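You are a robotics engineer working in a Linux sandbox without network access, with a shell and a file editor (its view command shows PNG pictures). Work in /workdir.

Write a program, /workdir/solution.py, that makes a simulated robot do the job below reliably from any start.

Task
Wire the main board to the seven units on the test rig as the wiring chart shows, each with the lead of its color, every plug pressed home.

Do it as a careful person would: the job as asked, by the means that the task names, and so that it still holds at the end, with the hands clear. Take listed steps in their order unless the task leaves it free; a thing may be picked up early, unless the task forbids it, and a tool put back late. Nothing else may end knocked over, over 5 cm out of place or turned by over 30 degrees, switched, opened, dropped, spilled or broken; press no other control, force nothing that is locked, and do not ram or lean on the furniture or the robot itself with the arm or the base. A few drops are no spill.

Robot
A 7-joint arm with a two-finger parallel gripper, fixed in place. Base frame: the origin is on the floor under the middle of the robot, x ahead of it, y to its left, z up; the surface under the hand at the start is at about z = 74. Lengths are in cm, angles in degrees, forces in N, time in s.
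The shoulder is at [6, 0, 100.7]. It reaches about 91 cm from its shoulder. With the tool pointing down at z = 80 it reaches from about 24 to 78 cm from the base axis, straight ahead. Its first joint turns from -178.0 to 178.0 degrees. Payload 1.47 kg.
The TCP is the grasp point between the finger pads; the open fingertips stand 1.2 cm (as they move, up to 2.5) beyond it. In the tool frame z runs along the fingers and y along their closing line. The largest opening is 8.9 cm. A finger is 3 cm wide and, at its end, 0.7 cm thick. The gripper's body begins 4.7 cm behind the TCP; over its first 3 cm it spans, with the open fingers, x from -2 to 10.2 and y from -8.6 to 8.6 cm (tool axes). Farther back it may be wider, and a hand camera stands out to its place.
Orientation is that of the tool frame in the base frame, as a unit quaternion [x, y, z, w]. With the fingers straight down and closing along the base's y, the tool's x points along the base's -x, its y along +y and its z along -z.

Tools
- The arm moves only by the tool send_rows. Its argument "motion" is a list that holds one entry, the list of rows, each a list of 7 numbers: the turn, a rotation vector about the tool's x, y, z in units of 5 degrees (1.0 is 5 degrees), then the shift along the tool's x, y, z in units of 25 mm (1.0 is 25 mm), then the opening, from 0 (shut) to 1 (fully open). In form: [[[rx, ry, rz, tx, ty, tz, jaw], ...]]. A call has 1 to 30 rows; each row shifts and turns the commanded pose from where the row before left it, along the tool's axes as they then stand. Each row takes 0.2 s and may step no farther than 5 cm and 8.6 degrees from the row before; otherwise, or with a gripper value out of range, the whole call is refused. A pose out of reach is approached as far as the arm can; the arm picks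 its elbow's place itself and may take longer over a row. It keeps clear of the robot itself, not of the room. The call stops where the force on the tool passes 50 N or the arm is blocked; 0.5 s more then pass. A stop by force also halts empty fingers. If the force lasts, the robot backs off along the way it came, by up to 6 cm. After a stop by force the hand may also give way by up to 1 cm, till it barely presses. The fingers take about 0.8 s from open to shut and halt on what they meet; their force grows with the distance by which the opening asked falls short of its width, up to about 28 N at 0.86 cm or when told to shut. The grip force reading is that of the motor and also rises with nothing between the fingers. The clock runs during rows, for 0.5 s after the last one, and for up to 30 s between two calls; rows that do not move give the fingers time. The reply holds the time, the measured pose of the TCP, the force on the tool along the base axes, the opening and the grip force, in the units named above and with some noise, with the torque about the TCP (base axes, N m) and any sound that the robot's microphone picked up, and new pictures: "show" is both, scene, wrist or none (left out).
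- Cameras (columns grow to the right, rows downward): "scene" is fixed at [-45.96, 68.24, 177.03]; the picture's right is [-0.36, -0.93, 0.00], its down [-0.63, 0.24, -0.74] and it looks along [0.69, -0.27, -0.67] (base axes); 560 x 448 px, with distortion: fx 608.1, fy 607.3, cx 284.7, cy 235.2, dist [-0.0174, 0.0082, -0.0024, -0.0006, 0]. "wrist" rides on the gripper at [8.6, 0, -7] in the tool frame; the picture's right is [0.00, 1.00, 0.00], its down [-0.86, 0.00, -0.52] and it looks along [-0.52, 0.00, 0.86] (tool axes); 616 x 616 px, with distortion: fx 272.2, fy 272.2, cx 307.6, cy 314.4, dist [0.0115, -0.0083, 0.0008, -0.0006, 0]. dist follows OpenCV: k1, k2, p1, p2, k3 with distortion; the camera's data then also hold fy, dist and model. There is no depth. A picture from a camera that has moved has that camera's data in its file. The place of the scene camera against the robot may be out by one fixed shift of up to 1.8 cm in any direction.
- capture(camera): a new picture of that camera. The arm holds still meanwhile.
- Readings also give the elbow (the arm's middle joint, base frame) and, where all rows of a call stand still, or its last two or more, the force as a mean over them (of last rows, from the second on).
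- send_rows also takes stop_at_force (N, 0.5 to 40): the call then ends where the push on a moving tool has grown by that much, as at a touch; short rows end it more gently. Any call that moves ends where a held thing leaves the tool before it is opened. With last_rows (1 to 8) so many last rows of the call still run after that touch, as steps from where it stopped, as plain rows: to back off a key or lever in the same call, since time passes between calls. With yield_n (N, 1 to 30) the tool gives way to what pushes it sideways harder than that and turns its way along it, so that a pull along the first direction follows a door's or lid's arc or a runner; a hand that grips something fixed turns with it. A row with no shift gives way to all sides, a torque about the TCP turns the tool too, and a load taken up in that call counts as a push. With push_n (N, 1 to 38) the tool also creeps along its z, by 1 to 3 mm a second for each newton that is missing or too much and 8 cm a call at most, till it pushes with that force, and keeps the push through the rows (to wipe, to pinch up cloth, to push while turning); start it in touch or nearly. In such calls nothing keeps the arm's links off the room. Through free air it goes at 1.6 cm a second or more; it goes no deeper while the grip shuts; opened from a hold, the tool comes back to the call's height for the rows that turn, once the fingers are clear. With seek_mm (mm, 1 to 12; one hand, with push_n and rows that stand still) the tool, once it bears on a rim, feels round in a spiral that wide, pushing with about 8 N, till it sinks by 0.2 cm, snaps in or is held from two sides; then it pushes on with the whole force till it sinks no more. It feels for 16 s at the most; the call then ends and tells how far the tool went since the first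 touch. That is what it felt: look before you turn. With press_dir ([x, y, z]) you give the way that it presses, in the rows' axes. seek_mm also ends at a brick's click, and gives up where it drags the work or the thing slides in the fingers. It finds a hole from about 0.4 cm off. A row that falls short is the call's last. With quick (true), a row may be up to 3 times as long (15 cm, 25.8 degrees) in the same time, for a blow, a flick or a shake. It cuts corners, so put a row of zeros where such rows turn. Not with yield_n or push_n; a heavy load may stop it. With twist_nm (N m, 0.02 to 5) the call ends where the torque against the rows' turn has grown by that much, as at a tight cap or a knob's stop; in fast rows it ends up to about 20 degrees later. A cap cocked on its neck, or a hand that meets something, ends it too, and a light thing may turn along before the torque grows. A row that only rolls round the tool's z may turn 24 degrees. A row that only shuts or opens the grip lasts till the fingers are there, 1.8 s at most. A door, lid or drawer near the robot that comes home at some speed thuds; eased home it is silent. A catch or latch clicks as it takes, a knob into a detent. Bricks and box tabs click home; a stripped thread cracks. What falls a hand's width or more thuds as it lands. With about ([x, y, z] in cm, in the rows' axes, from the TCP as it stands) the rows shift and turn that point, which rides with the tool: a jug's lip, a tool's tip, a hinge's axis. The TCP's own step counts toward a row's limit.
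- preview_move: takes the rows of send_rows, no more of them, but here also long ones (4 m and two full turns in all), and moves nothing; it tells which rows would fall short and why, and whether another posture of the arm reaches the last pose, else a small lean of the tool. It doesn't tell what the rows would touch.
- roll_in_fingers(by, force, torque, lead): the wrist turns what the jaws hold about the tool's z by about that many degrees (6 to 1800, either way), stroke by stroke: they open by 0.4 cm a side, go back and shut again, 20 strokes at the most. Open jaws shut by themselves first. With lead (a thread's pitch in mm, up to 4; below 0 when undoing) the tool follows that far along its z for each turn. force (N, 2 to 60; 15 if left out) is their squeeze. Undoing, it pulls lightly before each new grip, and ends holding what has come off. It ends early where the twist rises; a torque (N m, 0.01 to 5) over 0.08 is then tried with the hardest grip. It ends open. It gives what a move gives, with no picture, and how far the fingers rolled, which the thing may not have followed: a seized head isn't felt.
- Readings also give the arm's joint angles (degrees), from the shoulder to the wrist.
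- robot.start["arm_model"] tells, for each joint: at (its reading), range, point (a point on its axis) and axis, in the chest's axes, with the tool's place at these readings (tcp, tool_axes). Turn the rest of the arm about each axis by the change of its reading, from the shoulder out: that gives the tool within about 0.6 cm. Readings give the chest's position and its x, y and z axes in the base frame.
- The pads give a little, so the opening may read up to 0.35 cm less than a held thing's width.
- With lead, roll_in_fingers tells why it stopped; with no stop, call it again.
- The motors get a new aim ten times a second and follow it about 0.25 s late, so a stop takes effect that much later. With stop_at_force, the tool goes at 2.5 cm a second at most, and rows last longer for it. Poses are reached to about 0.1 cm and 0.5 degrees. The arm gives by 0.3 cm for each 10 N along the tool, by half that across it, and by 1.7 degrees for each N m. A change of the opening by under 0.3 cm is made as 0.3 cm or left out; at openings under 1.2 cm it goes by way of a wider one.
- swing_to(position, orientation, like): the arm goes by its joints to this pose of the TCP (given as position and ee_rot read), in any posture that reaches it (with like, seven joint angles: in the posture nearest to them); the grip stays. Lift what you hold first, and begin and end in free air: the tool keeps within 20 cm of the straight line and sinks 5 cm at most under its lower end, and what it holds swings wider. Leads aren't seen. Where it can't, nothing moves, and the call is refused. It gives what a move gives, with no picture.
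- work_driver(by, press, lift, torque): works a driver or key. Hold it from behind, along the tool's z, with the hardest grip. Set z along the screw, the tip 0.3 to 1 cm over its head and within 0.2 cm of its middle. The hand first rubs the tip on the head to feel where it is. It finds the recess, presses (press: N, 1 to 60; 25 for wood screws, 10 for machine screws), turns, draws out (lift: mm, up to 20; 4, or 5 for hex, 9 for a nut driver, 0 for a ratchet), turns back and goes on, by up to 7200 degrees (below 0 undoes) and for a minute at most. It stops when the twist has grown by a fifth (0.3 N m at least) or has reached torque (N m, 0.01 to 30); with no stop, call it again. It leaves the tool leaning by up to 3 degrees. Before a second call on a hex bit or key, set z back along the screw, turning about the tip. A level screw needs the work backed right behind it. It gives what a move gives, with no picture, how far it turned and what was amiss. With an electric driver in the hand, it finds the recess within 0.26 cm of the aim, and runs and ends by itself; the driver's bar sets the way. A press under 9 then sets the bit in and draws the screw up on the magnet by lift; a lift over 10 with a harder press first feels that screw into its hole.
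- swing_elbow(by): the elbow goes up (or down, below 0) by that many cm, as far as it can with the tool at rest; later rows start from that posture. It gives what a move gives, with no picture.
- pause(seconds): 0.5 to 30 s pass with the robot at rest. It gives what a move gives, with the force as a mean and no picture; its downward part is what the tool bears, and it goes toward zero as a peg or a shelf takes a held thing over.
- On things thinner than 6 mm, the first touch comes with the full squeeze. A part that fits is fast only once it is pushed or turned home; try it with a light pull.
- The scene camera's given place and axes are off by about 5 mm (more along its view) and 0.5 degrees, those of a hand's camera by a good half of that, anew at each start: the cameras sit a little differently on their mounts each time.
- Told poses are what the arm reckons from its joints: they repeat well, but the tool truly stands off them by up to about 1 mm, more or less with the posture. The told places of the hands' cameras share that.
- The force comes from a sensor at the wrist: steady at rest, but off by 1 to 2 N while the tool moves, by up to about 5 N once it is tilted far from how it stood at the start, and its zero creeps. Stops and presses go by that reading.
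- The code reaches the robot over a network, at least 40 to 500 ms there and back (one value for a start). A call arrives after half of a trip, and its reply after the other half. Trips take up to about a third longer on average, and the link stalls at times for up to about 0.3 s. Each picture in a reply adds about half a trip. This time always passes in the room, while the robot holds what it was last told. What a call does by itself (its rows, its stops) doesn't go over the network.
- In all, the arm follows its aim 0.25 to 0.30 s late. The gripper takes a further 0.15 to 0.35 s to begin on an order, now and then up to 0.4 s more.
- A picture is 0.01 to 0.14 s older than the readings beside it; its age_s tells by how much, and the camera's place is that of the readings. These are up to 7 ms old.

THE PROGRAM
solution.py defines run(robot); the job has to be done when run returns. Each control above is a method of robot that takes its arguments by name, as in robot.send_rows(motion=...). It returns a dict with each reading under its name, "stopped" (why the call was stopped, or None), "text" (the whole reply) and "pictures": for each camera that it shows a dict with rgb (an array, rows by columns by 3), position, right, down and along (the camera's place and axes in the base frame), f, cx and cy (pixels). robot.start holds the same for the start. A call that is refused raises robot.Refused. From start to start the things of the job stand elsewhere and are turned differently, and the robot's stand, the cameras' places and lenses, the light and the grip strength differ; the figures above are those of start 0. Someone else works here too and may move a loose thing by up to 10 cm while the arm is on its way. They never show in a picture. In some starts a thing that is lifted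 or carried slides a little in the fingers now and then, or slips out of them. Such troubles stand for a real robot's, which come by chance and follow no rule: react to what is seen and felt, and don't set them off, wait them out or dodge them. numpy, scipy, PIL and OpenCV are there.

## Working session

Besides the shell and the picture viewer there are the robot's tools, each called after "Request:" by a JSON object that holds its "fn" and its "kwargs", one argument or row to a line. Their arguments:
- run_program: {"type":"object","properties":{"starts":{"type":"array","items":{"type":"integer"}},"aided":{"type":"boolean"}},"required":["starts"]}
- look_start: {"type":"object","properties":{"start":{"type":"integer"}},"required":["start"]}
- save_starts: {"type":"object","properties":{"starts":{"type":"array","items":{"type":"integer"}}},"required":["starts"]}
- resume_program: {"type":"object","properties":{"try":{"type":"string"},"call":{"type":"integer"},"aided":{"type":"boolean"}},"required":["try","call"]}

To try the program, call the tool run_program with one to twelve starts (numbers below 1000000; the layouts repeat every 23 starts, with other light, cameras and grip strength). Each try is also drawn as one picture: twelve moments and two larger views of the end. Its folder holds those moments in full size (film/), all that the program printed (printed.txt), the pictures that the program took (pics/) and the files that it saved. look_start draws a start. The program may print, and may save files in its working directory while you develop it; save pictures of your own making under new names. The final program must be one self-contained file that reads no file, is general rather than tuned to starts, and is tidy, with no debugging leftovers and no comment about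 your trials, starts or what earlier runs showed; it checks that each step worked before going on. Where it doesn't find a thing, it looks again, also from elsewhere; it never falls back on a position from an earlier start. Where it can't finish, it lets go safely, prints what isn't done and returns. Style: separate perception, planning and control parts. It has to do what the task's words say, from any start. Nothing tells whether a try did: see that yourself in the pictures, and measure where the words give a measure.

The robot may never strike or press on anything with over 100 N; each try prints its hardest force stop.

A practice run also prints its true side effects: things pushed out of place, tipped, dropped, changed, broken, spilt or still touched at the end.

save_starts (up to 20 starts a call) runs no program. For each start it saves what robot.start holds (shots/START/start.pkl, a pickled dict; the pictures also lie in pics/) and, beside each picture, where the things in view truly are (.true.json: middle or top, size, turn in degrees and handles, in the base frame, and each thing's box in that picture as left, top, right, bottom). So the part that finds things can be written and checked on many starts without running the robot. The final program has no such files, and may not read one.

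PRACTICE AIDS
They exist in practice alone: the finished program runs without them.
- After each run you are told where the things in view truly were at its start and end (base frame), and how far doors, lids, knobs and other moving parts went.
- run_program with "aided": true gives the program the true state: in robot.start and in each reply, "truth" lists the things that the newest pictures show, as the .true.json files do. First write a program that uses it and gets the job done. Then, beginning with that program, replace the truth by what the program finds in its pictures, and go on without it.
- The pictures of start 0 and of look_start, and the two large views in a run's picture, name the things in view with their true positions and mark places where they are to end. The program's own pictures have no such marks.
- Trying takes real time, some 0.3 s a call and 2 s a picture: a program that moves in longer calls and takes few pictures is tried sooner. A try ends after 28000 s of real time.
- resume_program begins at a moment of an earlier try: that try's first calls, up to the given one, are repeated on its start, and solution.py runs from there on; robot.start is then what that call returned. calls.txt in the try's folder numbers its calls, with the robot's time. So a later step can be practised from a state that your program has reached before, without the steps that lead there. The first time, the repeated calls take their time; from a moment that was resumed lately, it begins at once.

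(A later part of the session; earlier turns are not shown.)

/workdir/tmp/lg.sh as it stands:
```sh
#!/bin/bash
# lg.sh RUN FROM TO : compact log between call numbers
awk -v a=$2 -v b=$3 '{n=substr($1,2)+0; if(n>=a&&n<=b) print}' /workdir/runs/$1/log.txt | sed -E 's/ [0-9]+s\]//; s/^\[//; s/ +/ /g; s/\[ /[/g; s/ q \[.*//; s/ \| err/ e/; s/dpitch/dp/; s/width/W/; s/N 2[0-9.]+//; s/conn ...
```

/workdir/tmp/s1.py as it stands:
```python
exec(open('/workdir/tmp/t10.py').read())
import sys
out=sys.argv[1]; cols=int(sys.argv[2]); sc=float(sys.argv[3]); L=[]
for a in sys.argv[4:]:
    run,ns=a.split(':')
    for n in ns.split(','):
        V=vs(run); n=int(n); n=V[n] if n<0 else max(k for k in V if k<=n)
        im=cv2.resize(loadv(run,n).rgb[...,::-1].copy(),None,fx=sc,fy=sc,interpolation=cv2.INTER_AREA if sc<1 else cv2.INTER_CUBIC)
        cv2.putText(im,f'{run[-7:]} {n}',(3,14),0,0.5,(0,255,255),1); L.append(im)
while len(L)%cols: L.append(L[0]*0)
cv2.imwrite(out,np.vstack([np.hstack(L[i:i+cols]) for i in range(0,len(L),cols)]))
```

Request:
{"fn": "run_program", "kwargs": {
  "starts": [0,1,2,3,4,5,6,7,8,9,10,11],
  "aided": true
}}

```text
start 0: the program ran to its end; ended at 1571 s after 913 calls; force stops 0; side effects: none; picture: runs/019_start0/film.png
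truly, at the start (base frame, cm): red lead middle [69.5, 5.9, 74.5]; red plug middle [56.2, 0.6, 74.7], turned -69.0 degrees; red plug middle [82.9, 10.9, 74.7], turned -70.0 degrees; blue lead middle [30.5, 61.0, 74.8]; blue plug middle [19.9, 51.4, 74.7], turned -48.0 degrees; blue plug middle [41.2, 70.5, 74.7], turned -48.0 degrees; white lead middle [29.2, 43.5, 74.3]; white plug middle [19.3, 33.2, 74.6], turned -44.0 degrees; white plug middle [39.3, 53.6, 74.6], turned -44.0 degrees; yellow lead middle [78.6, 9.6, 74.3]; yellow plug middle [68.1, -0.2, 74.7], turned -47.0 degrees; yellow plug middle [89.1, 19.3, 74.7], turned -47.0 degrees; purple lead middle [75.2, -2.2, 74.3]; purple plug middle [64.6, -11.8, 74.6], turned -48.0 degrees; purple plug middle [85.8, 7.3, 74.6], turned -48.0 degrees; orange lead middle [29.3, 52.8, 74.3]
truly, at the end (base frame, cm): red lead middle [43.8, 39.0, 81.0]; red plug middle [43.4, 43.7, 78.6], turned 45.0 degrees; red plug middle [47.0, 30.4, 79.0], turned 45.0 degrees; blue lead middle [44.9, 39.4, 83.3]; blue plug middle [48.0, 39.2, 78.6], turned 45.0 degrees; blue plug middle [44.5, 32.9, 79.0], turned 45.0 degrees; white lead middle [53.6, 29.2, 86.1]; white plug middle [52.4, 34.5, 78.6], turned -135.0 degrees; white plug middle [54.7, 22.7, 79.0], turned -134.0 degrees; yellow lead middle [57.1, 26.2, 83.8]; yellow plug middle [52.1, 25.2, 79.0], turned 45.0 degrees; yellow plug middle [56.9, 30.1, 78.6], turned 45.0 degrees; purple lead middle [56.8, 26.7, 83.5]; purple plug middle [61.5, 25.5, 78.6], turned 44.0 degrees; purple plug middle [49.6, 27.8, 79.0], turned 46.0 degrees; orange lead middle [64.3, 16.9, 85.1]
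seated 14 time 1570.3

start 1: the program ran to its end; ended at 1909 s after 948 calls; force stops 0; side effects: none; picture: runs/019_start1/film.png
truly, at the start (base frame, cm): red lead middle [49.6, -47.3, 74.3]; red plug middle [35.3, -48.5, 74.7], turned -86.0 degrees; red plug middle [63.9, -46.3, 74.7], turned -86.0 degrees; blue lead middle [51.1, 23.2, 74.3]; blue plug middle [36.9, 24.9, 74.7], turned -97.0 degrees; blue plug middle [65.3, 21.4, 74.7], turned -97.0 degrees; white lead middle [45.7, 14.4, 74.3]; white plug middle [31.4, 15.2, 74.6], turned -94.0 degrees; white plug middle [60.0, 13.3, 74.6], turned -94.0 degrees; yellow lead middle [46.0, -41.7, 74.3]; yellow plug middle [31.7, -42.0, 74.7], turned -89.0 degrees; yellow plug middle [60.3, -41.6, 74.7], turned -89.0 degrees; purple lead middle [50.9, -55.7, 74.3]; purple plug middle [36.7, -54.6, 74.6], turned -95.0 degrees; purple plug middle [65.2, -57.1, 74.6], turned -95.0 degrees; orange lead middle [42.2, 20.7, 74.3]
truly, at the end (base frame, cm): red lead middle [48.1, 1.1, 81.1]; red plug middle [51.5, 5.1, 78.6], turned 1.0 degrees; red plug middle [44.7, -6.8, 79.0], turned 0.0 degrees; blue lead middle [49.4, 1.1, 83.1]; blue plug middle [51.6, -1.2, 78.6], turned 1.0 degrees; blue plug middle [44.7, -3.2, 79.0], turned 0.0 degrees; white lead middle [46.0, -12.8, 85.8]; white plug middle [47.4, -8.9, 77.5], turned 180.0 degrees; white plug middle [44.6, -17.6, 79.0], turned -179.0 degrees; yellow lead middle [48.6, -17.3, 83.7]; yellow plug middle [44.7, -14.0, 79.0], turned -1.0 degrees; yellow plug middle [51.5, -14.0, 78.6], turned 0.0 degrees; purple lead middle [47.5, -16.8, 83.7]; purple plug middle [51.6, -20.4, 78.7], turned 0.0 degrees; purple plug middle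 [44.6, -10.4, 79.0], turned 0.0 degrees; orange lead middle [46.8, -28.1, 85.3]
white lead: something is in the way of the white plug
white lead: the fingers did not close squarely on the white plug
time cap
seated 13 time 1909.0

start 2: the program ran to its end; ended at 1623 s after 1030 calls; force stops 0; side effects: none; picture: runs/019_start2/film.png
truly, at the start (base frame, cm): red lead middle [51.7, -40.1, 74.3]; red plug middle [37.4, -40.8, 74.7], turned -88.0 degrees; red plug middle [66.0, -39.6, 74.7], turned -88.0 degrees; blue lead middle [52.8, 21.8, 74.3]; blue plug middle [38.6, 20.4, 74.7], turned -85.0 degrees; blue plug middle [67.1, 23.1, 74.7], turned -85.0 degrees; white lead middle [46.7, 17.9, 74.3]; white plug middle [32.6, 15.6, 74.6], turned -81.0 degrees; white plug middle [60.8, 20.0, 74.6], turned -81.0 degrees; yellow lead middle [44.5, -34.2, 74.3]; yellow plug middle [30.2, -32.7, 74.7], turned -96.0 degrees; yellow plug middle [58.7, -35.9, 74.7], turned -96.0 degrees; purple lead middle [45.3, -51.4, 74.3]; purple plug middle [31.3, -48.3, 74.6], turned -103.0 degrees; purple plug middle [59.2, -54.7, 74.6], turned -103.0 degrees; orange lead middle [41.1, 27.3, 74.3]
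truly, at the end (base frame, cm): red lead middle [48.5, 6.5, 80.9]; red plug middle [51.6, 10.2, 78.6], turned 0.0 degrees; red plug middle [44.7, -1.7, 79.0], turned 1.0 degrees; blue lead middle [49.1, 6.5, 82.5]; blue plug middle [51.5, 3.8, 78.6], turned 0.0 degrees; blue plug middle [44.7, 1.9, 79.0], turned 3.0 degrees; white lead middle [49.0, -8.7, 84.6]; white plug middle [51.5, -2.7, 78.9], turned -180.0 degrees; white plug middle [44.7, -12.6, 79.0], turned 179.0 degrees; yellow lead middle [50.0, -5.8, 80.1]; yellow plug middle [51.5, -9.0, 78.6], turned 2.0 degrees; yellow plug middle [44.7, -9.0, 79.0], turned 1.0 degrees; purple lead middle [48.2, -12.6, 85.4]; purple plug middle [51.5, -15.5, 78.6], turned 1.0 degrees; purple plug middle [44.7, -5.4, 79.0], turned 0.0 degrees; orange lead middle [51.3, -19.8, 80.6]
green lead: the arm was stopped: stopped in row 5: the held thing left the tool; the commanded pose is now the measured one
green lead: the arm finds no way on with the plug
Not sure: a white plug may not be quite home.
Not sure: a orange plug may not be quite home.
seated 14 time 1622.5

start 3: the program ran to its end; ended at 1632 s after 979 calls; force stops 0; side effects: none; picture: runs/019_start3/film.png
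truly, at the start (base frame, cm): red lead middle [58.5, -53.3, 74.5]; red plug middle [44.9, -57.2, 74.7], turned -84.0 degrees; red plug middle [70.5, -45.8, 74.7], turned -48.0 degrees; blue lead middle [65.2, 26.6, 74.3]; blue plug middle [50.9, 25.6, 74.7], turned -86.0 degrees; blue plug middle [79.5, 27.5, 74.7], turned -86.0 degrees; white lead middle [51.1, 11.7, 74.3]; white plug middle [37.4, 7.5, 74.6], turned -73.0 degrees; white plug middle [64.8, 15.7, 74.6], turned -73.0 degrees; yellow lead middle [53.7, -41.0, 74.3]; yellow plug middle [39.5, -43.1, 74.7], turned -82.0 degrees; yellow plug middle [67.9, -39.1, 74.7], turned -82.0 degrees; purple lead middle [56.9, -51.3, 74.3]; purple plug middle [42.8, -49.6, 74.6], turned -93.0 degrees; purple plug middle [70.8, -53.7, 74.6], turned -94.0 degrees; orange lead middle [52.0, 19.2, 74.3]
truly, at the end (base frame, cm): red lead middle [58.4, 1.3, 81.1]; red plug middle [61.6, 5.2, 78.6], turned 0.0 degrees; red plug middle [54.7, -6.8, 79.0], turned 0.0 degrees; blue lead middle [58.7, 1.3, 82.3]; blue plug middle [61.5, -1.2, 78.6], turned 0.0 degrees; blue plug middle [54.6, -3.2, 79.0], turned 1.0 degrees; white lead middle [58.7, -11.9, 85.0]; white plug middle [61.5, -7.6, 78.6], turned 179.0 degrees; white plug middle [54.7, -17.6, 79.0], turned 180.0 degrees; yellow lead middle [58.7, -11.8, 84.6]; yellow plug middle [54.7, -14.0, 79.0], turned -180.0 degrees; yellow plug middle [61.5, -14.0, 78.6], turned -180.0 degrees; purple lead middle [59.8, -14.7, 85.1]; purple plug middle [54.7, -10.4, 79.0], turned -179.0 degrees; purple plug middle [61.6, -20.4, 78.7], turned -180.0 degrees; orange lead middle [59.4, -28.1, 81.2]
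green lead: the plug did not go into its socket
seated 14 time 1631.8

start 4: the program ran to its end; ended at 1475 s after 849 calls; force stops 0; side effects: none; picture: runs/019_start4/film.png
truly, at the start (base frame, cm): red lead middle [49.3, -46.4, 74.3]; red plug middle [35.0, -47.6, 74.7], turned -85.0 degrees; red plug middle [63.6, -45.3, 74.7], turned -85.0 degrees; blue lead middle [56.0, 21.9, 74.3]; blue plug middle [41.8, 22.9, 74.7], turned -94.0 degrees; blue plug middle [70.3, 20.8, 74.7], turned -94.0 degrees; white lead middle [52.1, 14.6, 74.4]; white plug middle [37.9, 15.7, 74.6], turned -96.0 degrees; white plug middle [66.2, 12.7, 74.6], turned -98.0 degrees; yellow lead middle [49.9, -39.7, 74.3]; yellow plug middle [35.6, -39.6, 74.7], turned -91.0 degrees; yellow plug middle [64.2, -40.0, 74.7], turned -91.0 degrees; purple lead middle [54.7, -51.6, 74.3]; purple plug middle [40.5, -53.9, 74.6], turned -81.0 degrees; purple plug middle [68.8, -49.5, 74.6], turned -81.0 degrees; orange lead middle [58.6, 15.9, 74.4]
truly, at the end (base frame, cm): red lead middle [53.3, 1.5, 80.8]; red plug middle [56.6, 5.2, 78.6], turned 0.0 degrees; red plug middle [49.7, -6.8, 79.0], turned 0.0 degrees; blue lead middle [55.5, -0.1, 81.8]; blue plug middle [56.6, -1.2, 78.6], turned -60.0 degrees; blue plug middle [49.8, -3.2, 79.0], turned 1.0 degrees; white lead middle [52.9, -11.5, 86.0]; white plug middle [49.7, -17.6, 79.0], turned 1.0 degrees; white plug middle [56.6, -7.6, 78.6], turned 0.0 degrees; yellow lead middle [53.1, -16.0, 84.1]; yellow plug middle [49.6, -14.0, 79.0], turned 1.0 degrees; yellow plug middle [56.5, -14.0, 78.6], turned 0.0 degrees; purple lead middle [53.4, -16.8, 84.0]; purple plug middle [56.5, -20.4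, 78.6], turned -1.0 degrees; purple plug middle [49.7, -10.3, 79.0], turned 0.0 degrees; orange lead middle [53.8, -28.0, 83.3]
green lead: the green plug is not where it was
blue lead: the arm was stopped: stopped in row 5: the held thing left the tool; the commanded pose is now the measured one
seated 14 time 1474.3

start 5: the program ran to its end; ended at 1900 s after 1250 calls; force stops 0; side effects: none; picture: runs/019_start5/film.png
truly, at the start (base frame, cm): red lead middle [56.1, -47.1, 74.3]; red plug middle [42.6, -42.7, 74.7], turned -102.0 degrees; red plug middle [69.3, -52.5, 74.7], turned -108.0 degrees; blue lead middle [53.6, 20.0, 74.3]; blue plug middle [39.3, 19.9, 74.7], turned -90.0 degrees; blue plug middle [67.9, 19.9, 74.7], turned -90.0 degrees; white lead middle [57.9, 8.4, 74.3]; white plug middle [43.6, 7.8, 74.6], turned -88.0 degrees; white plug middle [72.2, 8.7, 74.6], turned -88.0 degrees; yellow lead middle [60.8, -47.2, 74.5]; yellow plug middle [46.6, -48.6, 74.7], turned -86.0 degrees; yellow plug middle [75.0, -45.1, 74.7], turned -79.0 degrees; purple lead middle [52.2, -58.1, 74.3]; purple plug middle [37.9, -58.8, 74.6], turned -88.0 degrees; purple plug middle [66.5, -57.6, 74.6], turned -88.0 degrees; orange lead middle [58.4, 15.4, 74.3]
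truly, at the end (base frame, cm): red lead middle [58.5, -3.4, 80.9]; red plug middle [61.6, 0.2, 78.6], turned 0.0 degrees; red plug middle [54.7, -11.7, 79.0], turned 0.0 degrees; blue lead middle [53.6, 20.0, 74.3]; blue plug middle [39.3, 19.9, 74.7], turned -90.0 degrees; blue plug middle [67.9, 19.9, 74.7], turned -90.0 degrees; white lead middle [40.4, -6.3, 76.6]; white plug middle [41.6, -13.6, 75.1], turned 1.0 degrees; white plug middle [45.2, -10.5, 75.6], turned -84.0 degrees; yellow lead middle [48.5, -17.2, 76.2]; yellow plug middle [43.9, -8.2, 74.8], turned 96.0 degrees; yellow plug middle [44.6, -28.1, 75.0], turned -146.0 degrees; purple lead middle [59.2, -21.7, 80.5]; purple plug middle [54.7, -15.4, 79.0], turned -1.0 degrees; purple plug middle [61.6, -25.4, 78.7], turned 0.0 degrees; orange lead middle [58.4, 15.4, 74.3]
green lead: the plug did not go into its socket
yellow lead: the free yellow plug cannot be taken
yellow lead: the free yellow plug cannot be taken
green lead: something is in the way of the green plug
green lead: the green plug is not where it was
green lead: the green plug is not where it was
yellow lead: the fingers did not close squarely on the yellow plug
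yellow lead: the fingers did not close squarely on the yellow plug
time cap
seated 4 time 1900.2

start 6: the program ran to its end; ended at 1483 s after 945 calls; force stops 0; side effects: none; picture: runs/019_start6/film.png
truly, at the start (base frame, cm): red lead middle [58.1, -50.7, 74.3]; red plug middle [44.3, -47.0, 74.7], turned -105.0 degrees; red plug middle [71.9, -54.6, 74.7], turned -105.0 degrees; blue lead middle [58.0, 29.3, 74.3]; blue plug middle [43.9, 32.1, 74.7], turned -101.0 degrees; blue plug middle [72.0, 26.4, 74.7], turned -101.0 degrees; white lead middle [48.5, 12.9, 74.3]; white plug middle [34.3, 10.6, 74.6], turned -81.0 degrees; white plug middle [62.6, 15.0, 74.6], turned -82.0 degrees; yellow lead middle [55.7, -42.9, 74.3]; yellow plug middle [41.8, -39.4, 74.7], turned -105.0 degrees; yellow plug middle [69.5, -46.6, 74.7], turned -105.0 degrees; purple lead middle [51.3, -57.4, 74.3]; purple plug middle [37.0, -58.1, 74.6], turned -88.0 degrees; purple plug middle [65.6, -56.9, 74.6], turned -88.0 degrees; orange lead middle [59.4, 17.6, 74.3]
truly, at the end (base frame, cm): red lead middle [52.9, 1.2, 81.6]; red plug middle [56.6, 5.2, 78.6], turned 0.0 degrees; red plug middle [49.7, -6.9, 79.0], turned 1.0 degrees; blue lead middle [53.3, 1.2, 83.0]; blue plug middle [56.5, -1.2, 78.6], turned 24.0 degrees; blue plug middle [49.6, -3.2, 79.0], turned 0.0 degrees; white lead middle [55.1, -13.7, 82.3]; white plug middle [56.5, -7.6, 78.6], turned 179.0 degrees; white plug middle [49.7, -17.6, 79.0], turned 179.0 degrees; yellow lead middle [55.1, -10.9, 83.3]; yellow plug middle [56.6, -14.0, 78.6], turned 0.0 degrees; yellow plug middle [49.6, -14.0, 79.0], turned 1.0 degrees; purple lead middle [53.1, -15.7,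 86.1]; purple plug middle [49.7, -10.4, 79.0], turned -180.0 degrees; purple plug middle [56.5, -20.4, 78.6], turned 180.0 degrees; orange lead middle [55.6, -26.6, 80.9]
yellow lead: the arm was stopped: stopped in row 6: the held thing left the tool; the commanded pose is now the measured one
seated 14 time 1483.0

start 7: the program ran to its end; ended at 1425 s after 861 calls; force stops 0; side effects: none; picture: runs/019_start7/film.png
truly, at the start (base frame, cm): red lead middle [65.7, -41.0, 74.3]; red plug middle [51.4, -39.7, 74.7], turned -96.0 degrees; red plug middle [79.9, -42.6, 74.7], turned -96.0 degrees; blue lead middle [50.6, 30.6, 74.3]; blue plug middle [36.3, 30.8, 74.7], turned -91.0 degrees; blue plug middle [64.9, 30.2, 74.7], turned -91.0 degrees; white lead middle [56.7, 17.8, 74.3]; white plug middle [42.9, 14.1, 74.6], turned -75.0 degrees; white plug middle [70.6, 21.3, 74.6], turned -75.0 degrees; yellow lead middle [54.9, -37.4, 74.3]; yellow plug middle [40.7, -36.2, 74.7], turned -95.0 degrees; yellow plug middle [69.2, -38.8, 74.7], turned -95.0 degrees; purple lead middle [54.4, -49.1, 74.3]; purple plug middle [40.2, -50.7, 74.6], turned -84.0 degrees; purple plug middle [68.6, -47.6, 74.6], turned -84.0 degrees; orange lead middle [65.0, 23.8, 74.3]
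truly, at the end (base frame, cm): red lead middle [60.1, 4.9, 80.0]; red plug middle [54.7, -1.8, 79.0], turned 180.0 degrees; red plug middle [61.6, 10.2, 78.6], turned 179.0 degrees; blue lead middle [58.1, 5.8, 81.8]; blue plug middle [61.4, 3.8, 78.8], turned 0.0 degrees; blue plug middle [54.6, 1.8, 79.0], turned 0.0 degrees; white lead middle [59.5, -7.8, 85.6]; white plug middle [61.5, -2.6, 78.6], turned 180.0 degrees; white plug middle [54.7, -12.5, 79.0], turned 179.0 degrees; yellow lead middle [59.9, -5.2, 83.2]; yellow plug middle [54.7, -9.0, 79.0], turned -90.0 degrees; yellow plug middle [61.6, -9.0, 78.6], turned 179.0 degrees; purple lead middle [59.3, -10.3, 82.3]; purple plug middle [61.7, -15.4, 78.7], turned 0.0 degrees; purple plug middle [54.7, -5.4, 79.0], turned 0.0 degrees; orange lead middle [61.3, -20.5, 80.7]
Not sure: a blue plug may not be quite home.
seated 14 time 1424.8

start 8: the program ran to its end; ended at 1421 s after 844 calls; force stops 0; side effects: none; picture: runs/019_start8/film.png
truly, at the start (base frame, cm): red lead middle [52.5, -52.5, 74.3]; red plug middle [38.1, -52.5, 74.7], turned -91.0 degrees; red plug middle [66.8, -52.8, 74.7], turned -91.0 degrees; blue lead middle [55.5, 20.6, 74.3]; blue plug middle [41.2, 21.5, 74.7], turned -94.0 degrees; blue plug middle [69.8, 19.6, 74.7], turned -94.0 degrees; white lead middle [53.9, 6.7, 74.3]; white plug middle [39.9, 3.9, 74.6], turned -79.0 degrees; white plug middle [68.0, 9.4, 74.6], turned -79.0 degrees; yellow lead middle [60.5, -46.8, 74.3]; yellow plug middle [46.1, -46.2, 74.7], turned -93.0 degrees; yellow plug middle [74.7, -47.6, 74.7], turned -93.0 degrees; purple lead middle [53.0, -58.5, 74.3]; purple plug middle [38.7, -57.2, 74.6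], turned -95.0 degrees; purple plug middle [67.2, -59.9, 74.6], turned -95.0 degrees; orange lead middle [58.9, 12.8, 74.3]
truly, at the end (base frame, cm): red lead middle [58.5, -3.5, 81.0]; red plug middle [61.6, 0.2, 78.6], turned 0.0 degrees; red plug middle [54.7, -11.8, 79.0], turned 0.0 degrees; blue lead middle [59.5, -4.1, 83.5]; blue plug middle [61.6, -6.2, 78.6], turned 0.0 degrees; blue plug middle [54.6, -8.2, 79.0], turned 1.0 degrees; white lead middle [58.4, -17.1, 86.1]; white plug middle [61.5, -12.6, 78.6], turned -179.0 degrees; white plug middle [54.7, -22.6, 79.0], turned 179.0 degrees; yellow lead middle [59.4, -22.6, 83.0]; yellow plug middle [54.7, -19.0, 79.0], turned 0.0 degrees; yellow plug middle [61.6, -19.0, 78.6], turned 1.0 degrees; purple lead middle [58.3, -21.1, 84.3]; purple plug middle [61.6, -25.4, 78.7], turned 0.0 degrees; purple plug middle [54.7, -15.4, 79.0], turned 0.0 degrees; orange lead middle [61.1, -31.1, 80.8]
seated 14 time 1420.5

start 9: the program ran to its end; ended at 1453 s after 835 calls; force stops 0; side effects: none; picture: runs/019_start9/film.png
truly, at the start (base frame, cm): red lead middle [74.9, 1.0, 74.3]; red plug middle [64.0, -8.4, 74.7], turned -50.0 degrees; red plug middle [85.9, 10.1, 74.7], turned -50.0 degrees; blue lead middle [33.6, 53.6, 74.8]; blue plug middle [20.9, 46.7, 74.9], turned -63.0 degrees; blue plug middle [46.0, 60.7, 74.7], turned -59.0 degrees; white lead middle [33.9, 44.5, 74.3]; white plug middle [27.9, 31.6, 74.6], turned -17.0 degrees; white plug middle [41.1, 56.7, 74.6], turned -26.0 degrees; yellow lead middle [78.3, 9.6, 74.3]; yellow plug middle [67.3, 0.4, 74.7], turned -50.0 degrees; yellow plug middle [89.3, 18.7, 74.7], turned -50.0 degrees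; purple lead middle [82.0, 0.3, 74.3]; purple plug middle [72.3, -10.3, 74.6], turned -43.0 degrees; purple plug middle [91.7, 10.7, 74.6], turned -43.0 degrees; orange lead middle [25.2, 49.9, 74.3]
truly, at the end (base frame, cm): red lead middle [45.3, 37.3, 83.7]; red plug middle [47.0, 30.3, 79.1], turned -135.0 degrees; red plug middle [43.4, 43.6, 78.6], turned -137.0 degrees; blue lead middle [44.2, 39.2, 83.8]; blue plug middle [47.9, 39.1, 78.6], turned 45.0 degrees; blue plug middle [44.4, 32.9, 79.1], turned 50.0 degrees; white lead middle [52.5, 28.0, 85.9]; white plug middle [52.4, 34.6, 78.6], turned -135.0 degrees; white plug middle [54.7, 22.7, 79.0], turned -135.0 degrees; yellow lead middle [58.3, 26.3, 82.4]; yellow plug middle [52.2, 25.2, 79.0], turned 45.0 degrees; yellow plug middle [57.0, 30.1, 78.6], turned 45.0 degrees; purple lead middle [56.0, 25.9, 84.8]; purple plug middle [61.5, 25.6, 78.7], turned 45.0 degrees; purple plug middle [49.5, 27.8, 79.0], turned 46.0 degrees; orange lead middle [65.2, 21.6, 80.8]
seated 14 time 1452.4

start 10: the program ran to its end; ended at 1901 s after 1051 calls; force stops 0; side effects: mb green lead b is still touched; picture: runs/019_start10/film.png
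truly, at the start (base frame, cm): red lead middle [50.4, -52.3, 74.3]; red plug middle [36.1, -51.1, 74.7], turned -95.0 degrees; red plug middle [64.7, -53.7, 74.7], turned -95.0 degrees; blue lead middle [54.8, 20.6, 74.3]; blue plug middle [40.5, 21.3, 74.7], turned -93.0 degrees; blue plug middle [69.1, 19.7, 74.7], turned -93.0 degrees; white lead middle [51.1, 7.4, 74.3]; white plug middle [36.8, 7.4, 74.6], turned -91.0 degrees; white plug middle [65.4, 7.0, 74.6], turned -91.0 degrees; yellow lead middle [41.4, -47.1, 74.3]; yellow plug middle [27.2, -45.4, 74.7], turned -97.0 degrees; yellow plug middle [55.6, -49.0, 74.7], turned -97.0 degrees; purple lead middle [49.2, -58.8, 74.3]; purple plug middle [35.4, -55.1, 74.6], turned -106.0 degrees; purple plug middle [62.9, -62.8, 74.6], turned -106.0 degrees; orange lead middle [45.4, 14.9, 74.3]
truly, at the end (base frame, cm): red lead middle [48.7, -4.3, 80.9]; red plug middle [51.4, 0.2, 78.6], turned -60.0 degrees; red plug middle [44.7, -11.8, 79.0], turned 0.0 degrees; blue lead middle [50.0, -5.2, 81.8]; blue plug middle [51.4, -6.2, 78.6], turned -89.0 degrees; blue plug middle [44.6, -8.2, 79.0], turned 1.0 degrees; white lead middle [46.0, -15.5, 82.4]; white plug middle [51.5, -12.7, 78.6], turned -180.0 degrees; white plug middle [44.8, -22.6, 79.0], turned -180.0 degrees; yellow lead middle [32.1, -23.1, 74.5]; yellow plug middle [34.7, -37.1, 74.8], turned 18.0 degrees; yellow plug middle [30.5, -9.2, 74.9], turned 8.0 degrees; purple lead middle [48.0, -21.2, 86.1]; purple plug middle [51.4, -25.4, 78.6], turned 1.0 degrees; purple plug middle [44.7, -15.4, 79.0], turned 1.0 degrees; orange lead middle [45.4, 14.9, 74.3]
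yellow lead: the arm was stopped: stopped in row 13: the held thing left the tool; the commanded pose is now the measured one
purple lead: the plug did not go into its socket
green lead: the fingers did not close squarely on the green plug
green lead: the fingers did not close squarely on the green plug
green lead: the arm finds no way on with the plug
green lead: the fingers did not close squarely on the green plug
green lead: the green plug is not where it was
time cap
seated 8 time 1900.9

start 11: the program ran to its end; ended at 1705 s after 1049 calls; force stops 0; side effects: none; picture: runs/019_start11/film.png
truly, at the start (base frame, cm): red lead middle [66.1, -37.4, 74.3]; red plug middle [52.1, -40.2, 74.7], turned -80.0 degrees; red plug middle [80.2, -34.9, 74.7], turned -79.0 degrees; blue lead middle [69.2, 31.0, 74.3]; blue plug middle [54.9, 30.7, 74.7], turned -89.0 degrees; blue plug middle [83.5, 31.1, 74.7], turned -89.0 degrees; white lead middle [62.2, 20.8, 74.3]; white plug middle [48.1, 18.7, 74.6], turned -82.0 degrees; white plug middle [76.4, 22.7, 74.6], turned -82.0 degrees; yellow lead middle [56.4, -38.0, 74.5]; yellow plug middle [42.2, -36.1, 74.7], turned -98.0 degrees; yellow plug middle [70.5, -40.1, 74.7], turned -98.0 degrees; purple lead middle [58.4, -44.7, 74.3]; purple plug middle [44.1, -45.5, 74.6], turned -87.0 degrees; purple plug middle [72.7, -44.1, 74.6], turned -87.0 degrees; orange lead middle [68.5, 24.4, 74.3]
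truly, at the end (base frame, cm): red lead middle [65.0, 4.8, 80.0]; red plug middle [59.7, -1.8, 79.0], turned 179.0 degrees; red plug middle [66.5, 10.2, 78.6], turned 179.0 degrees; blue lead middle [63.2, 5.9, 81.9]; blue plug middle [66.4, 3.8, 78.8], turned 1.0 degrees; blue plug middle [59.7, 1.8, 79.0], turned 0.0 degrees; white lead middle [63.5, -7.8, 86.1]; white plug middle [66.5, -2.6, 78.6], turned -179.0 degrees; white plug middle [59.7, -12.6, 79.0], turned -180.0 degrees; yellow lead middle [65.2, -12.4, 83.1]; yellow plug middle [59.7, -9.0, 79.0], turned -1.0 degrees; yellow plug middle [66.6, -9.0, 78.6], turned 0.0 degrees; purple lead middle [63.2, -10.6, 82.9]; purple plug middle [66.6, -15.4, 78.7], turned 1.0 degrees; purple plug middle [59.7, -5.4, 79.0], turned 0.0 degrees; orange lead middle [64.0, -19.2, 82.2]
green lead: the fingers did not close squarely on the green plug
green lead: the free green plug cannot be taken
Not sure: a blue plug may not be quite home.
seated 14 time 1704.6
```

```bash
cd /workdir; python tmp/ev.py 019_start{0,1,2,3,4,5,6,7,8,9,10,11} | cut -c1-800; grep -h -E "HOOK|clasp" runs/019_start*/log.txt | sed -E 's/ +/ /g' | cut -c1-120 | head -60
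```

```text
start0 puA:68/-180x4r puB:69/0 129.yeAlay yeA:68/0r yeB:63/-90 whA:68/0 whB:61/-180x2rr 311.grAlay grA:68/0 368.grBnogrip 377.grBlay 388.grBnogrip 397.grBlay grB:62/-180x2 reA:68/-180r reB:60/-90 blA:68/-180 blB:54/-90 orA:62/0 orB:53/-90 729.P13 752.P6 777.P4 800.P0
start1 puA:68/-180 puB:54/-90 99.yeAlay yeA:68/0 yeB:65/-90r 199.whA!in_the_way whA:68/0 whB:60/-180x2rrr grA:68/0 grB:61/-90 383.orAlay orA:68/-60 orB:68/-90 reA:68/-180 reB:63/-90r blA:68/-180r blB:52/-90 643.P13 653.HOOK 682.P10 692.HOOK 714.POP 725.P6 746.P1 785.P4 820.whB!squarely 842.whBnone
start2 yeA:56/-180rr yeB:57/-90r puA:68/-180 puB:54/-90 179.whAlay whA:62/0 whB:68/-180rrrr reA:68/-180 reB:49/-90 grA:68/0x2r 403.grB!left_the_tool 418.grB!no_way_on 440.grBnone 452.grBlay grB:61/0 blA:67/-180 blB:54/-90 611.orAIN(68/0,x1) 626.P6 orB:55/-90 718.P10 739.P8 760.P7 783.P3 818.P9 841.P6 878.P9 901.P6
start3 whA:56/0 whB:58/-180 101.yeAlay yeA:68/-180 yeB:61/-90 193.grAlay grA:68/0 248.grBnogrip 257.grBlay 268.grBnogrip 274.grBlay 350.grB!not_go grB:56/-180 415.puAlay puA:68/-180 puB:60/-90 reA:68/-180 reB:59/-90r 588.blAlay blA:68/-180 blB:55/-90 orA:62/0 orB:57/-90rrrr 787.P12 809.P8 832.P7 854.P1
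start4 puA:68/-180 puB:59/0 97.yeAlay yeA:62/0 yeB:65/-90x2rr whA:50/0 whB:60/-180 278.grAlay grA:68/0x2r 356.grB!not_where grB:74/0 reA:68/-180 reB:58/-90 orA:56/0 orB:61/-90 blA:68/-180 600.blB!left_the_tool blB:53/-60x2 674.P5 698.P4 719.P1 740.P0
start5 puA:68/-180x4r puB:58/-90r 131.yeAlay yeA:68/0 yeB:66/-90 whA:62/0 whB:58/-180x2rr reA:68/-180r 338.reBpv reB:57/-90r 392.grAlay grA:68/0 448.grBnogrip 454.grBlay 465.grBnogrip 473.grBlay 579.grB!not_go 581.grBPOP,THUD 618.yeBnone 665.yeB!cannot_be_taken 688.yeBnone 738.yeB!cannot_be_taken 755.yeBnone 807.yeBOVER 819.P3 819.lay 820.POP,POP,POP,POP,POP 860.grB!in_the_way 877.grB!not_where 899.grBOVER 908.P5 908.lay 909.POP 934.yeAnogrip 945.yeA!squarely puA:68/0 1066.puBIN(53/-90,x1) 1081.P11
start6 whA:62/0 whB:56/-180r 95.yeAlay 119.yeA!left_the_tool 137.yeAlay yeA:68/-180 yeB:53/-90 217.grAnogrip 229.grAlay grA:56/0 284.grBnogrip 290.grBlay 314.grBnone grB:53/-90 365.puAlay puA:68/-180 puB:68/0x3 reA:68/-180 reB:63/-90r blA:68/-180 blB:54/-60 orA:68/0 orB:50/-90 708.P12 732.P8 757.P5 780.P0 814.P12
start7 puA:68/-180 puB:53/-90 103.yeAlay yeA:68/-90 163.yeBnone yeB:59/-90 whA:62/0r whB:57/-180r grA:68/0 grB:56/-90 orA:68/0 orB:54/-90r 437.reAlay reA:62/-180 reB:64/-90 blA:68/-180 603.blBIN(61/-90,x1) 617.P8
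start8 puA:68/-180 puB:54/-90 105.yeAlay yeA:68/0 yeB:65/-90r whA:62/0 whB:56/-180 278.grAlay grA:68/0 334.grBnogrip 340.grBlay 349.grBnogrip 355.grBlay grB:63/-180 reA:68/-180 reB:65/-90r blA:68/-180 blB:62/-90 orA:68/0 orB:54/-90 662.P12 686.P9 711.P2 731.P1
start9 puA:68/-180 puB:54/-90x2 113.yeAlay yeA:62/0 yeB:65/-90r 211.whAlay whA:68/0 whB:68/-180 grA:68/0 grB:58/-90 380.reAlay reA:62/-180 reB:65/-90 blA:68/-180 blB:50/-90 orA:68/0 orB:61/-90 645.P12 668.P11 691.P8 702.HOOK 727.P3
start10 32.yeAlay 57.yeA!left_the_tool 74.yeAlay puA:68/-180x4 231.puB!not_go puB:61/-90r 288.reAlay reA:68/-180rrrr reB:57/-60 blA:68/-180x4r blB:55/-90x4r whA:50/0x3 563.whBnogrip 572.whBlay 583.whBnogrip 592.whBlay whB:65/-180x4r grA:68/0x5 766.grB!squarely 777.grBnogrip 783.grBlay 802.grB!squarely 812.grBnogrip 821.grBlay 838.grB!no_way_on 851.grBlay 860.grBnogrip 866.grB!squarely 872.grBOVER 884.P5 884.lay 885.POP 916.grAnogrip 924.grA!not_where
start11 puA:68/-180 puB:53/-90 102.yeAlay yeA:68/0 yeB:64/-90r 196.whAlay whA:68/0 whB:68/-180x3 307.reAlay reA:68/-180 reB:65/-90 blA:68/-180 476.blBIN(61/-90,x1) 491.P8 grA:68/0 578.grB!squarely 582.grBSHORT 584.grB!short 585.grBSHORT 585.grB!short 586.grBSHORT 586.grB!short 587.grBSHORT 587.grB!short 588.grBSHORT 588.grB!short 588.grB!cannot_be_taken 589.grBSHORT 590.grB!short 591.grBSHORT 591.grB!short 592.grBSHORT 592.grB!short 614.grBlay grB:65/-180r orA:68/0 orB:58/-90 758.P8 780.P7 805.P4 829.P0 870.P8
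[729 1380s] clasp moved [ 0.11 0.08 -0.13] [ 0.3 0.1 -0. ] [-0.3, 0.0, 3.3]
[752 1425s] clasp moved [ 0.01 0.04 -0.01] [-0.2 -0.1 0.1] [-0.2, 0.4, 0.7]
[777 1475s] clasp moved [0.01 0.08 0. ] [-0.2 0.1 -0. ] [-2.6, 1.5, 0.8]
[800 1522s] clasp moved [-0.01 -0.03 -0.03] [0.4 0.1 0.4] [0.4, 0.6, 0.7]
[643 1329s] clasp moved [ 0.01 0.04 -0.01] [0. 0. 0.] [0.1, 0.7, 1.6]
[653 1347s] HOOK [19. 2.4 13.5] [ 2.31 0.09 -5.49] [-2.1 1.11 -0.1 ]
[655 1350s] HOOK [19.1 0.5 12.7] [ 1.79 0.13 -0.05] [-2.39 1.71 -0.3 ]
[657 1353s] HOOK [19. 1.1 13.2] [ 2.43 0.18 -5.71] [-1.7 1.21 -0.4 ]
[659 1356s] HOOK [18.9 -0. 12.4] [ 2.68 0.25 -0.14] [-1.69 1.41 0. ]
[661 1359s] HOOK [18.9 0.5 13. ] [ 2.37 0.13 -5.98] [-2.29 1.61 -0.3 ]
[663 1362s] HOOK [20.3 0.9 12.2] [-0.04 2.6 -0.09] [-2.39 1.31 0.5 ]
[665 1365s] HOOK [19.4 0.6 13.1] [ 2.46 0.29 -5.88] [-2.09 1.51 -0.5 ]
[668 1373s] HOOK [15.5 -0.4 15.6] [ 1.44 0.06 -3.4 ] [-1.19 1.6 0. ]
[682 1401s] clasp moved [ 0.07 0.01 -0.02] [ 0.2 0.1 -0.4] [0.5, 0.7, 1.9]
[692 1420s] HOOK [-0.1 1.4 15.2] [ 1.58 -0.07 -3.8 ] [ 0. 0.5 -0.1]
[694 1424s] HOOK [-0.2 -1.5 14.4] [ 0.77 0.12 -0.14] [-0.09 1.7 -0.7 ]
[696 1427s] HOOK [-0.1 -0.8 14.8] [ 1.62 -0.02 -4.11] [-0.39 1.5 -0.8 ]
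[698 1430s] HOOK [-0.1 -1.5 14.1] [ 3.04 0.08 -0.07] [0.3 1.1 0.3]
[700 1432s] HOOK [-0.1 -0.9 14.4] [ 1.72 -0.1 -4.52] [ 0.4 1.2 -0.5]
[703 1439s] HOOK [ 3.9 -0.9 14.5] [ 1.81 -0. -4.41] [-1. 0.5 1.8]
[706 1446s] HOOK [-0.1 -1.2 15.2] [ 1.47 0.05 -3.76] [-0.29 1.4 -0.2 ]
[708 1450s] HOOK [-3.3 -0.9 14.5] [-0. -0.76 -0.11] [0.6 0.8 0.1]
[710 1452s] HOOK [-2.5 -1.1 15. ] [ 1.59 -0.05 -3.98] [ 0.5 0.6 -0.5]
[712 1456s] HOOK [-2.5 -2.2 14.1] [ 2.61 0.06 -0.18] [-0.29 1.4 0.4 ]
[725 1478s] clasp moved [-0.02 0.01 -0.06] [0.4 0.4 0.1] [-1.3, -0.9, 1.5]
[746 1522s] clasp moved [-0.03 -0.01 -0.03] [-0.2 0.2 0.1] [0.4, 2.5, 2.9]
[785 1596s] clasp moved [ 0.02 0.11 -0.03] [0. 0.1 0.4] [-0.2, 0.4, 2.2]
[884 1756s] clasp moved [ 0.06 -0.08 0.05] [0.1 0.1 0.1] [-0.1, -0.3, -0.4]
[491 877s] clasp moved [ 0.06 -0.01 0.05] [-0. -0.1 0. ] [-0.2, -0.5, -0.1]
[758 1354s] clasp moved [ 0. -0.11 -0.04] [ 0.2 -0.2 -0. ] [1.7, -2.4, -0.4]
[780 1392s] clasp moved [ 0.03 -0.06 -0.08] [ 0.2 -0.2 0.3] [0.8, -0.7, -0.3]
[805 1440s] clasp moved [ 0.01 0.03 -0.02] [ 0.2 -0.1 0.2] [0.5, 0.1, -0.3]
[829 1484s] clasp moved [-0.02 0.03 -0.02] [-0. 0.1 0.3] [0.5, -0.1, -0.9]
[870 1564s] clasp moved [-0.03 -0.16 0.01] [ 0.1 0. -0.5] [1.6, -2.3, -0.5]
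[913 1648s] clasp moved [ 0.05 -0.09 0.01] [ 0.2 -0. 0.2] [1.5, -2.4, -0.3]
[626 1109s] clasp moved [0.04 0.05 0.02] [-0.1 -0.1 0. ] [-1.0, 0.8, 0.2]
[718 1268s] clasp moved [-0.05 -0.08 -0.05] [ 0.4 0.2 -0.3] [-1.1, -0.5, 2.7]
[739 1305s] clasp moved [ 0. 0.04 -0.02] [-0. 0.1 0.4] [-0.7, 0.7, 0.4]
[760 1341s] clasp moved [ 0.08 0.06 -0.01] [-0.3 -0.5 -0.3] [-1.0, 0.0, 3.1]
[783 1382s] clasp moved [ 0. 0.02 -0.04] [-0.1 0.6 -0.2] [-1.1, 0.5, 0.4]
[818 1442s] clasp moved [-0. 0.05 -0.01] [ 0. 0.1 -0.4] [-0.6, 1.2, 0.1]
[841 1482s] clasp moved [-0.05 0.01 -0.05] [-0.1 -0.1 -0.1] [-1.0, 0.5, 0.5]
[878 1544s] clasp moved [-0. -0.03 -0.03] [0. 0. 0.] [-0.6, 0.2, 0.4]
[901 1585s] clasp moved [0.03 0.04 0.05] [ 0.4 -0.1 0.1] [-0.8, 2.0, 0.3]
[787 1463s] clasp moved [ 0.01 0.01 -0.02] [0. 0. 0.] [0.2, 1.8, 0.1]
[809 1504s] clasp moved [ 0.02 0.09 -0.01] [-0.1 0. -0.1] [0.7, 1.6, -0.1]
[832 1546s] clasp moved [ 0.07 -0.03 -0.02] [-0.1 -0.1 0. ] [0.3, 1.5, 0.2]
[854 1587s] clasp moved [ 0.02 -0.03 -0.01] [0. 0. 0.] [0.8, 1.3, 0.2]
[674 1301s] clasp moved [0.01 0.04 0. ] [-0.1 -0. 0. ] [-1.1, 0.2, -0.2]
[698 1348s] clasp moved [ 0.01 0.04 -0.01] [-0. 0.3 -0.5] [-1.3, 0.3, -0.1]
[719 1391s] clasp moved [ 0. -0.05 -0.03] [0. 0. 0.] [-1.4, 0.6, 0.2]
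[740 1432s] clasp moved [ 0.04 -0.02 -0.02] [ 0.1 -0.5 -0.1] [-1.6, 0.8, -0.2]
[819 1384s] clasp moved [0.05 0.02 0.12] [-0. 0.6 -0.1] [1.8, -2.0, 0.2]
[908 1548s] clasp moved [-0.02 -0.06 0.01] [0. 0. 0.] [-0.2, 0.0, 0.0]
[1081 1854s] clasp moved [-0.05 -0.06 0.02] [ 0.4 -0. 0. ] [0.9, -2.1, 0.3]
[708 1239s] clasp moved [-0.11 -0.03 -0.04] [-0.1 0.1 0. ] [-0.7, -0.4, 3.0]
[732 1283s] clasp moved [ 0. 0.03 -0.02] [-0. -0.1 -0.1] [-0.4, 0.4, -0.2]
[757 1331s] clasp moved [ 0.02 -0.01 -0.01] [0. 0. 0.] [0.0, 0.3, 0.1]
[780 1372s] clasp moved [ 0.01 -0. -0.01] [0. 0. 0.] [-0.1, 0.2, -0.3]
[814 1434s] clasp moved [-0.03 -0.02 0.02] [ 0. -0. 0.1] [-0.3, -0.2, -0.1]
```

```bash
cd /workdir && tmp/lg.sh 019_start7 570 720 230; echo; tmp/lg.sh 019_start2 595 640 230; tmp/lg.sh 019_start2 690 1030 260 | grep -v -E "clasp|took"
```

```text
598 press 0.95/1 0.82/3 0.69/6 0.61/8 0.53/10 0.49/12 0.45/15 0.30/17 0.25/19 0.23/23 0.10/22r-4 -0.05/22r-4 -0.22/22r-4 -0.33/24r-4 -0.11/22r+8 0.09/22r+6 0.24/23r+5 0.31/23r+5 0.08/20r-8 0.08/23 0.06/27 0.01/29 -0.27/30 -0.27/34
603 holds True
603 IN off [0.09 -0.13 0.16]
617 clasp moved [-0.03 -0.07 0.06] [0.1 -0. -0. ] [0.0, -0.2, 0.4]
617 took seated blue 8 lean 68 w 1.4 open 2.7 tipx -0.56 side 270 W 1.41
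626 press -0.00/3 -0.00/6 -0.02/10 -0.04/12 -0.12/15 -0.14/18 -0.16/21
644 check blJ q0.8 h0.06(0.0/2) blU q0.7 h0.29(0.2/3) reJ q0.8 h0.02(0.0/1) reU q0.6 h0.02(0.0/2) puJ q0.8 h0.05(0.0/0) puU q0.6 h0.14(0.1/6) yeJ q0.8 h-0.00(0.0/1) yeU q0.1 h0.03(0.0/3) whJ q0.1 h-0.06(0.0/2) whU q0.5 h0.01(0.0/1
644 FORCED
658 check blJ q0.8 h0.08(0.0/2) blU q0.7 h0.29(0.2/3) reJ q0.9 h0.04(0.0/1) reU q0.6 h0.05(0.0/2) puJ q0.8 h0.06(0.0/0) puU q0.6 h0.17(0.1/6) yeJ q0.8 h0.01(0.0/1) yeU q0.2 h0.06(0.0/3) whJ q0.1 h-0.05(0.0/2) whU q0.5 h0.01(0.0/1)
668 clasp moved [0. -0.06 0.01] [0.4 0. 0.2] [-0.1, -0.5, 0.3]
668 took seated blue 8 lean 68 w 1.4 open 2.7 tipx -0.50 side -90 W 1.41
675 press -0.01/5 -0.01/8 -0.02/14 -0.06/17 -0.09/20
693 check blJ q0.8 h0.07(0.0/2) blU q0.7 h0.27(0.2/4) reJ q0.9 h0.02(0.0/1) reU q0.6 h0.03(0.0/2) puJ q0.8 h0.04(0.0/0) puU q0.6 h0.15(0.1/6) yeJ q0.8 h-0.01(0.0/1) yeU q0.2 h0.07(0.0/3) whJ q0.1 h-0.07(0.0/2) whU q0.5 h-0.02(0.0/
703 clasp moved [-0.04 -0.02 -0.09] [0.4 -0.2 0.2] [0.1, -1.2, 3.0]
703 took seated blue 8 lean 68 w 1.4 open 2.7 tipx -0.47 side 270 W 1.41
711 press 0.00/4 0.00/6 -0.01/12 -0.05/15 -0.10/18 -0.14/22

607 press 0.93/0 0.79/4 0.62/6 0.47/9 0.38/12 0.33/15 0.15/16 0.14/20 0.01/21r-4 -0.10/20r-4 -0.25/23r-4 -0.41/22r-4 -0.13/19r+8 -0.13/23 0.02/22r+6 0.16/22r+5 0.24/19r+5 0.24/25 0.03/27r-8 0.02/30
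611 holds True
611 IN off [0.02 0.03 -0.13]
626 clasp moved [0.04 0.05 0.02] [-0.1 -0.1 0. ] [-1.0, 0.8, 0.2]
626 took seated orange 6 lean 50 w 1.4 open 2.7 tipx -0.54 side 270 W 1.44
632 press -0.01/7 -0.06/15 -0.10/19 -0.12/24
707 check blJ q0.8 h0.04(0.0/4) blU q0.8 h-0.05(0.0/1) reJ q0.9 h0.06(0.0/3) reU q0.6 h-0.11(0.0/3) puJ q0.8 h0.11(0.0/2) puU q0.6 h0.09(0.0/2) yeJ q0.9 h0.04(0.0/2) yeU q0.3 h0.03(0.0/2) whJ q0.3 h-0.12(0.0/1) whU q0.6 h0.30(0.3/4) grJ q0.8 h0.07 grU q0.8 h0.
707 FORCED
725 press -0.00/3 -0.02/7 -0.06/13 -0.07/18 -0.10/22
746 press 0.01/4 -0.01/10 -0.02/15 -0.01/19 -0.02/24
767 press 0.00/4 -0.02/8 -0.04/14 -0.04/18 -0.06/21
788 press -0.02/8 -0.06/15 -0.08/20
806 check blJ q0.9 h0.04(0.0/3) blU q0.8 h-0.09(0.0/1) reJ q0.9 h0.08(0.0/3) reU q0.6 h-0.04(0.0/2) puJ q0.8 h0.12(0.0/1) puU q0.7 h0.11(0.0/3) yeJ q0.8 h0.02(0.0/0) yeU q0.3 h-0.01(0.0/1) whJ q0.3 h-0.09(0.0/1) whU q0.5 h0.38(0.3/4) grJ q0.8 h0.09 grU q0.9 h0
825 press 0.00/5 -0.01/11 -0.05/15 -0.09/18 -0.10/24
848 press -0.01/6 -0.02/10 -0.08/15 -0.12/18 -0.16/23
866 check blJ q0.9 h0.03(0.0/3) blU q0.8 h-0.10(0.0/1) reJ q0.9 h0.06(0.0/3) reU q0.5 h-0.04(0.0/2) puJ q0.8 h0.09(0.0/1) puU q0.7 h0.08(0.0/3) yeJ q0.8 h0.00(0.0/0) yeU q0.3 h-0.04(0.0/1) whJ q0.3 h-0.12(0.0/1) whU q0.5 h0.33(0.3/4) grJ q0.8 h0.05 grU q0.8 h0
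885 press 0.00/5 -0.01/12 -0.05/15 -0.08/19 -0.13/24
908 press -0.01/7 0.00/11 -0.01/15 -0.07/20 -0.10/23
926 check blJ q0.9 h0.03(0.0/3) blU q0.8 h-0.09(0.0/1) reJ q0.9 h0.06(0.0/3) reU q0.6 h-0.04(0.0/2) puJ q0.8 h0.11(0.0/1) puU q0.7 h0.09(0.0/3) yeJ q0.8 h0.01(0.0/0) yeU q0.3 h-0.04(0.0/1) whJ q0.3 h-0.09(0.0/1) whU q0.6 h0.33(0.3/4) grJ q0.8 h0.07 grU q0.9 h0
926 end [0, 1, 2, 3, 4, 5, 6, 7, 8, 9, 10, 11, 12, 13] sounds snapsnapsnapsnapsnapsnapsnapsnapsnapsnapsnapsnapsnap cpu 100
```

```bash
cd /workdir && python tmp/s1.py tmp/o.png 3 0.8 019_start7:-5,-4,-1 019_start2:-5,-4,-1
```

```text
(no output)
```

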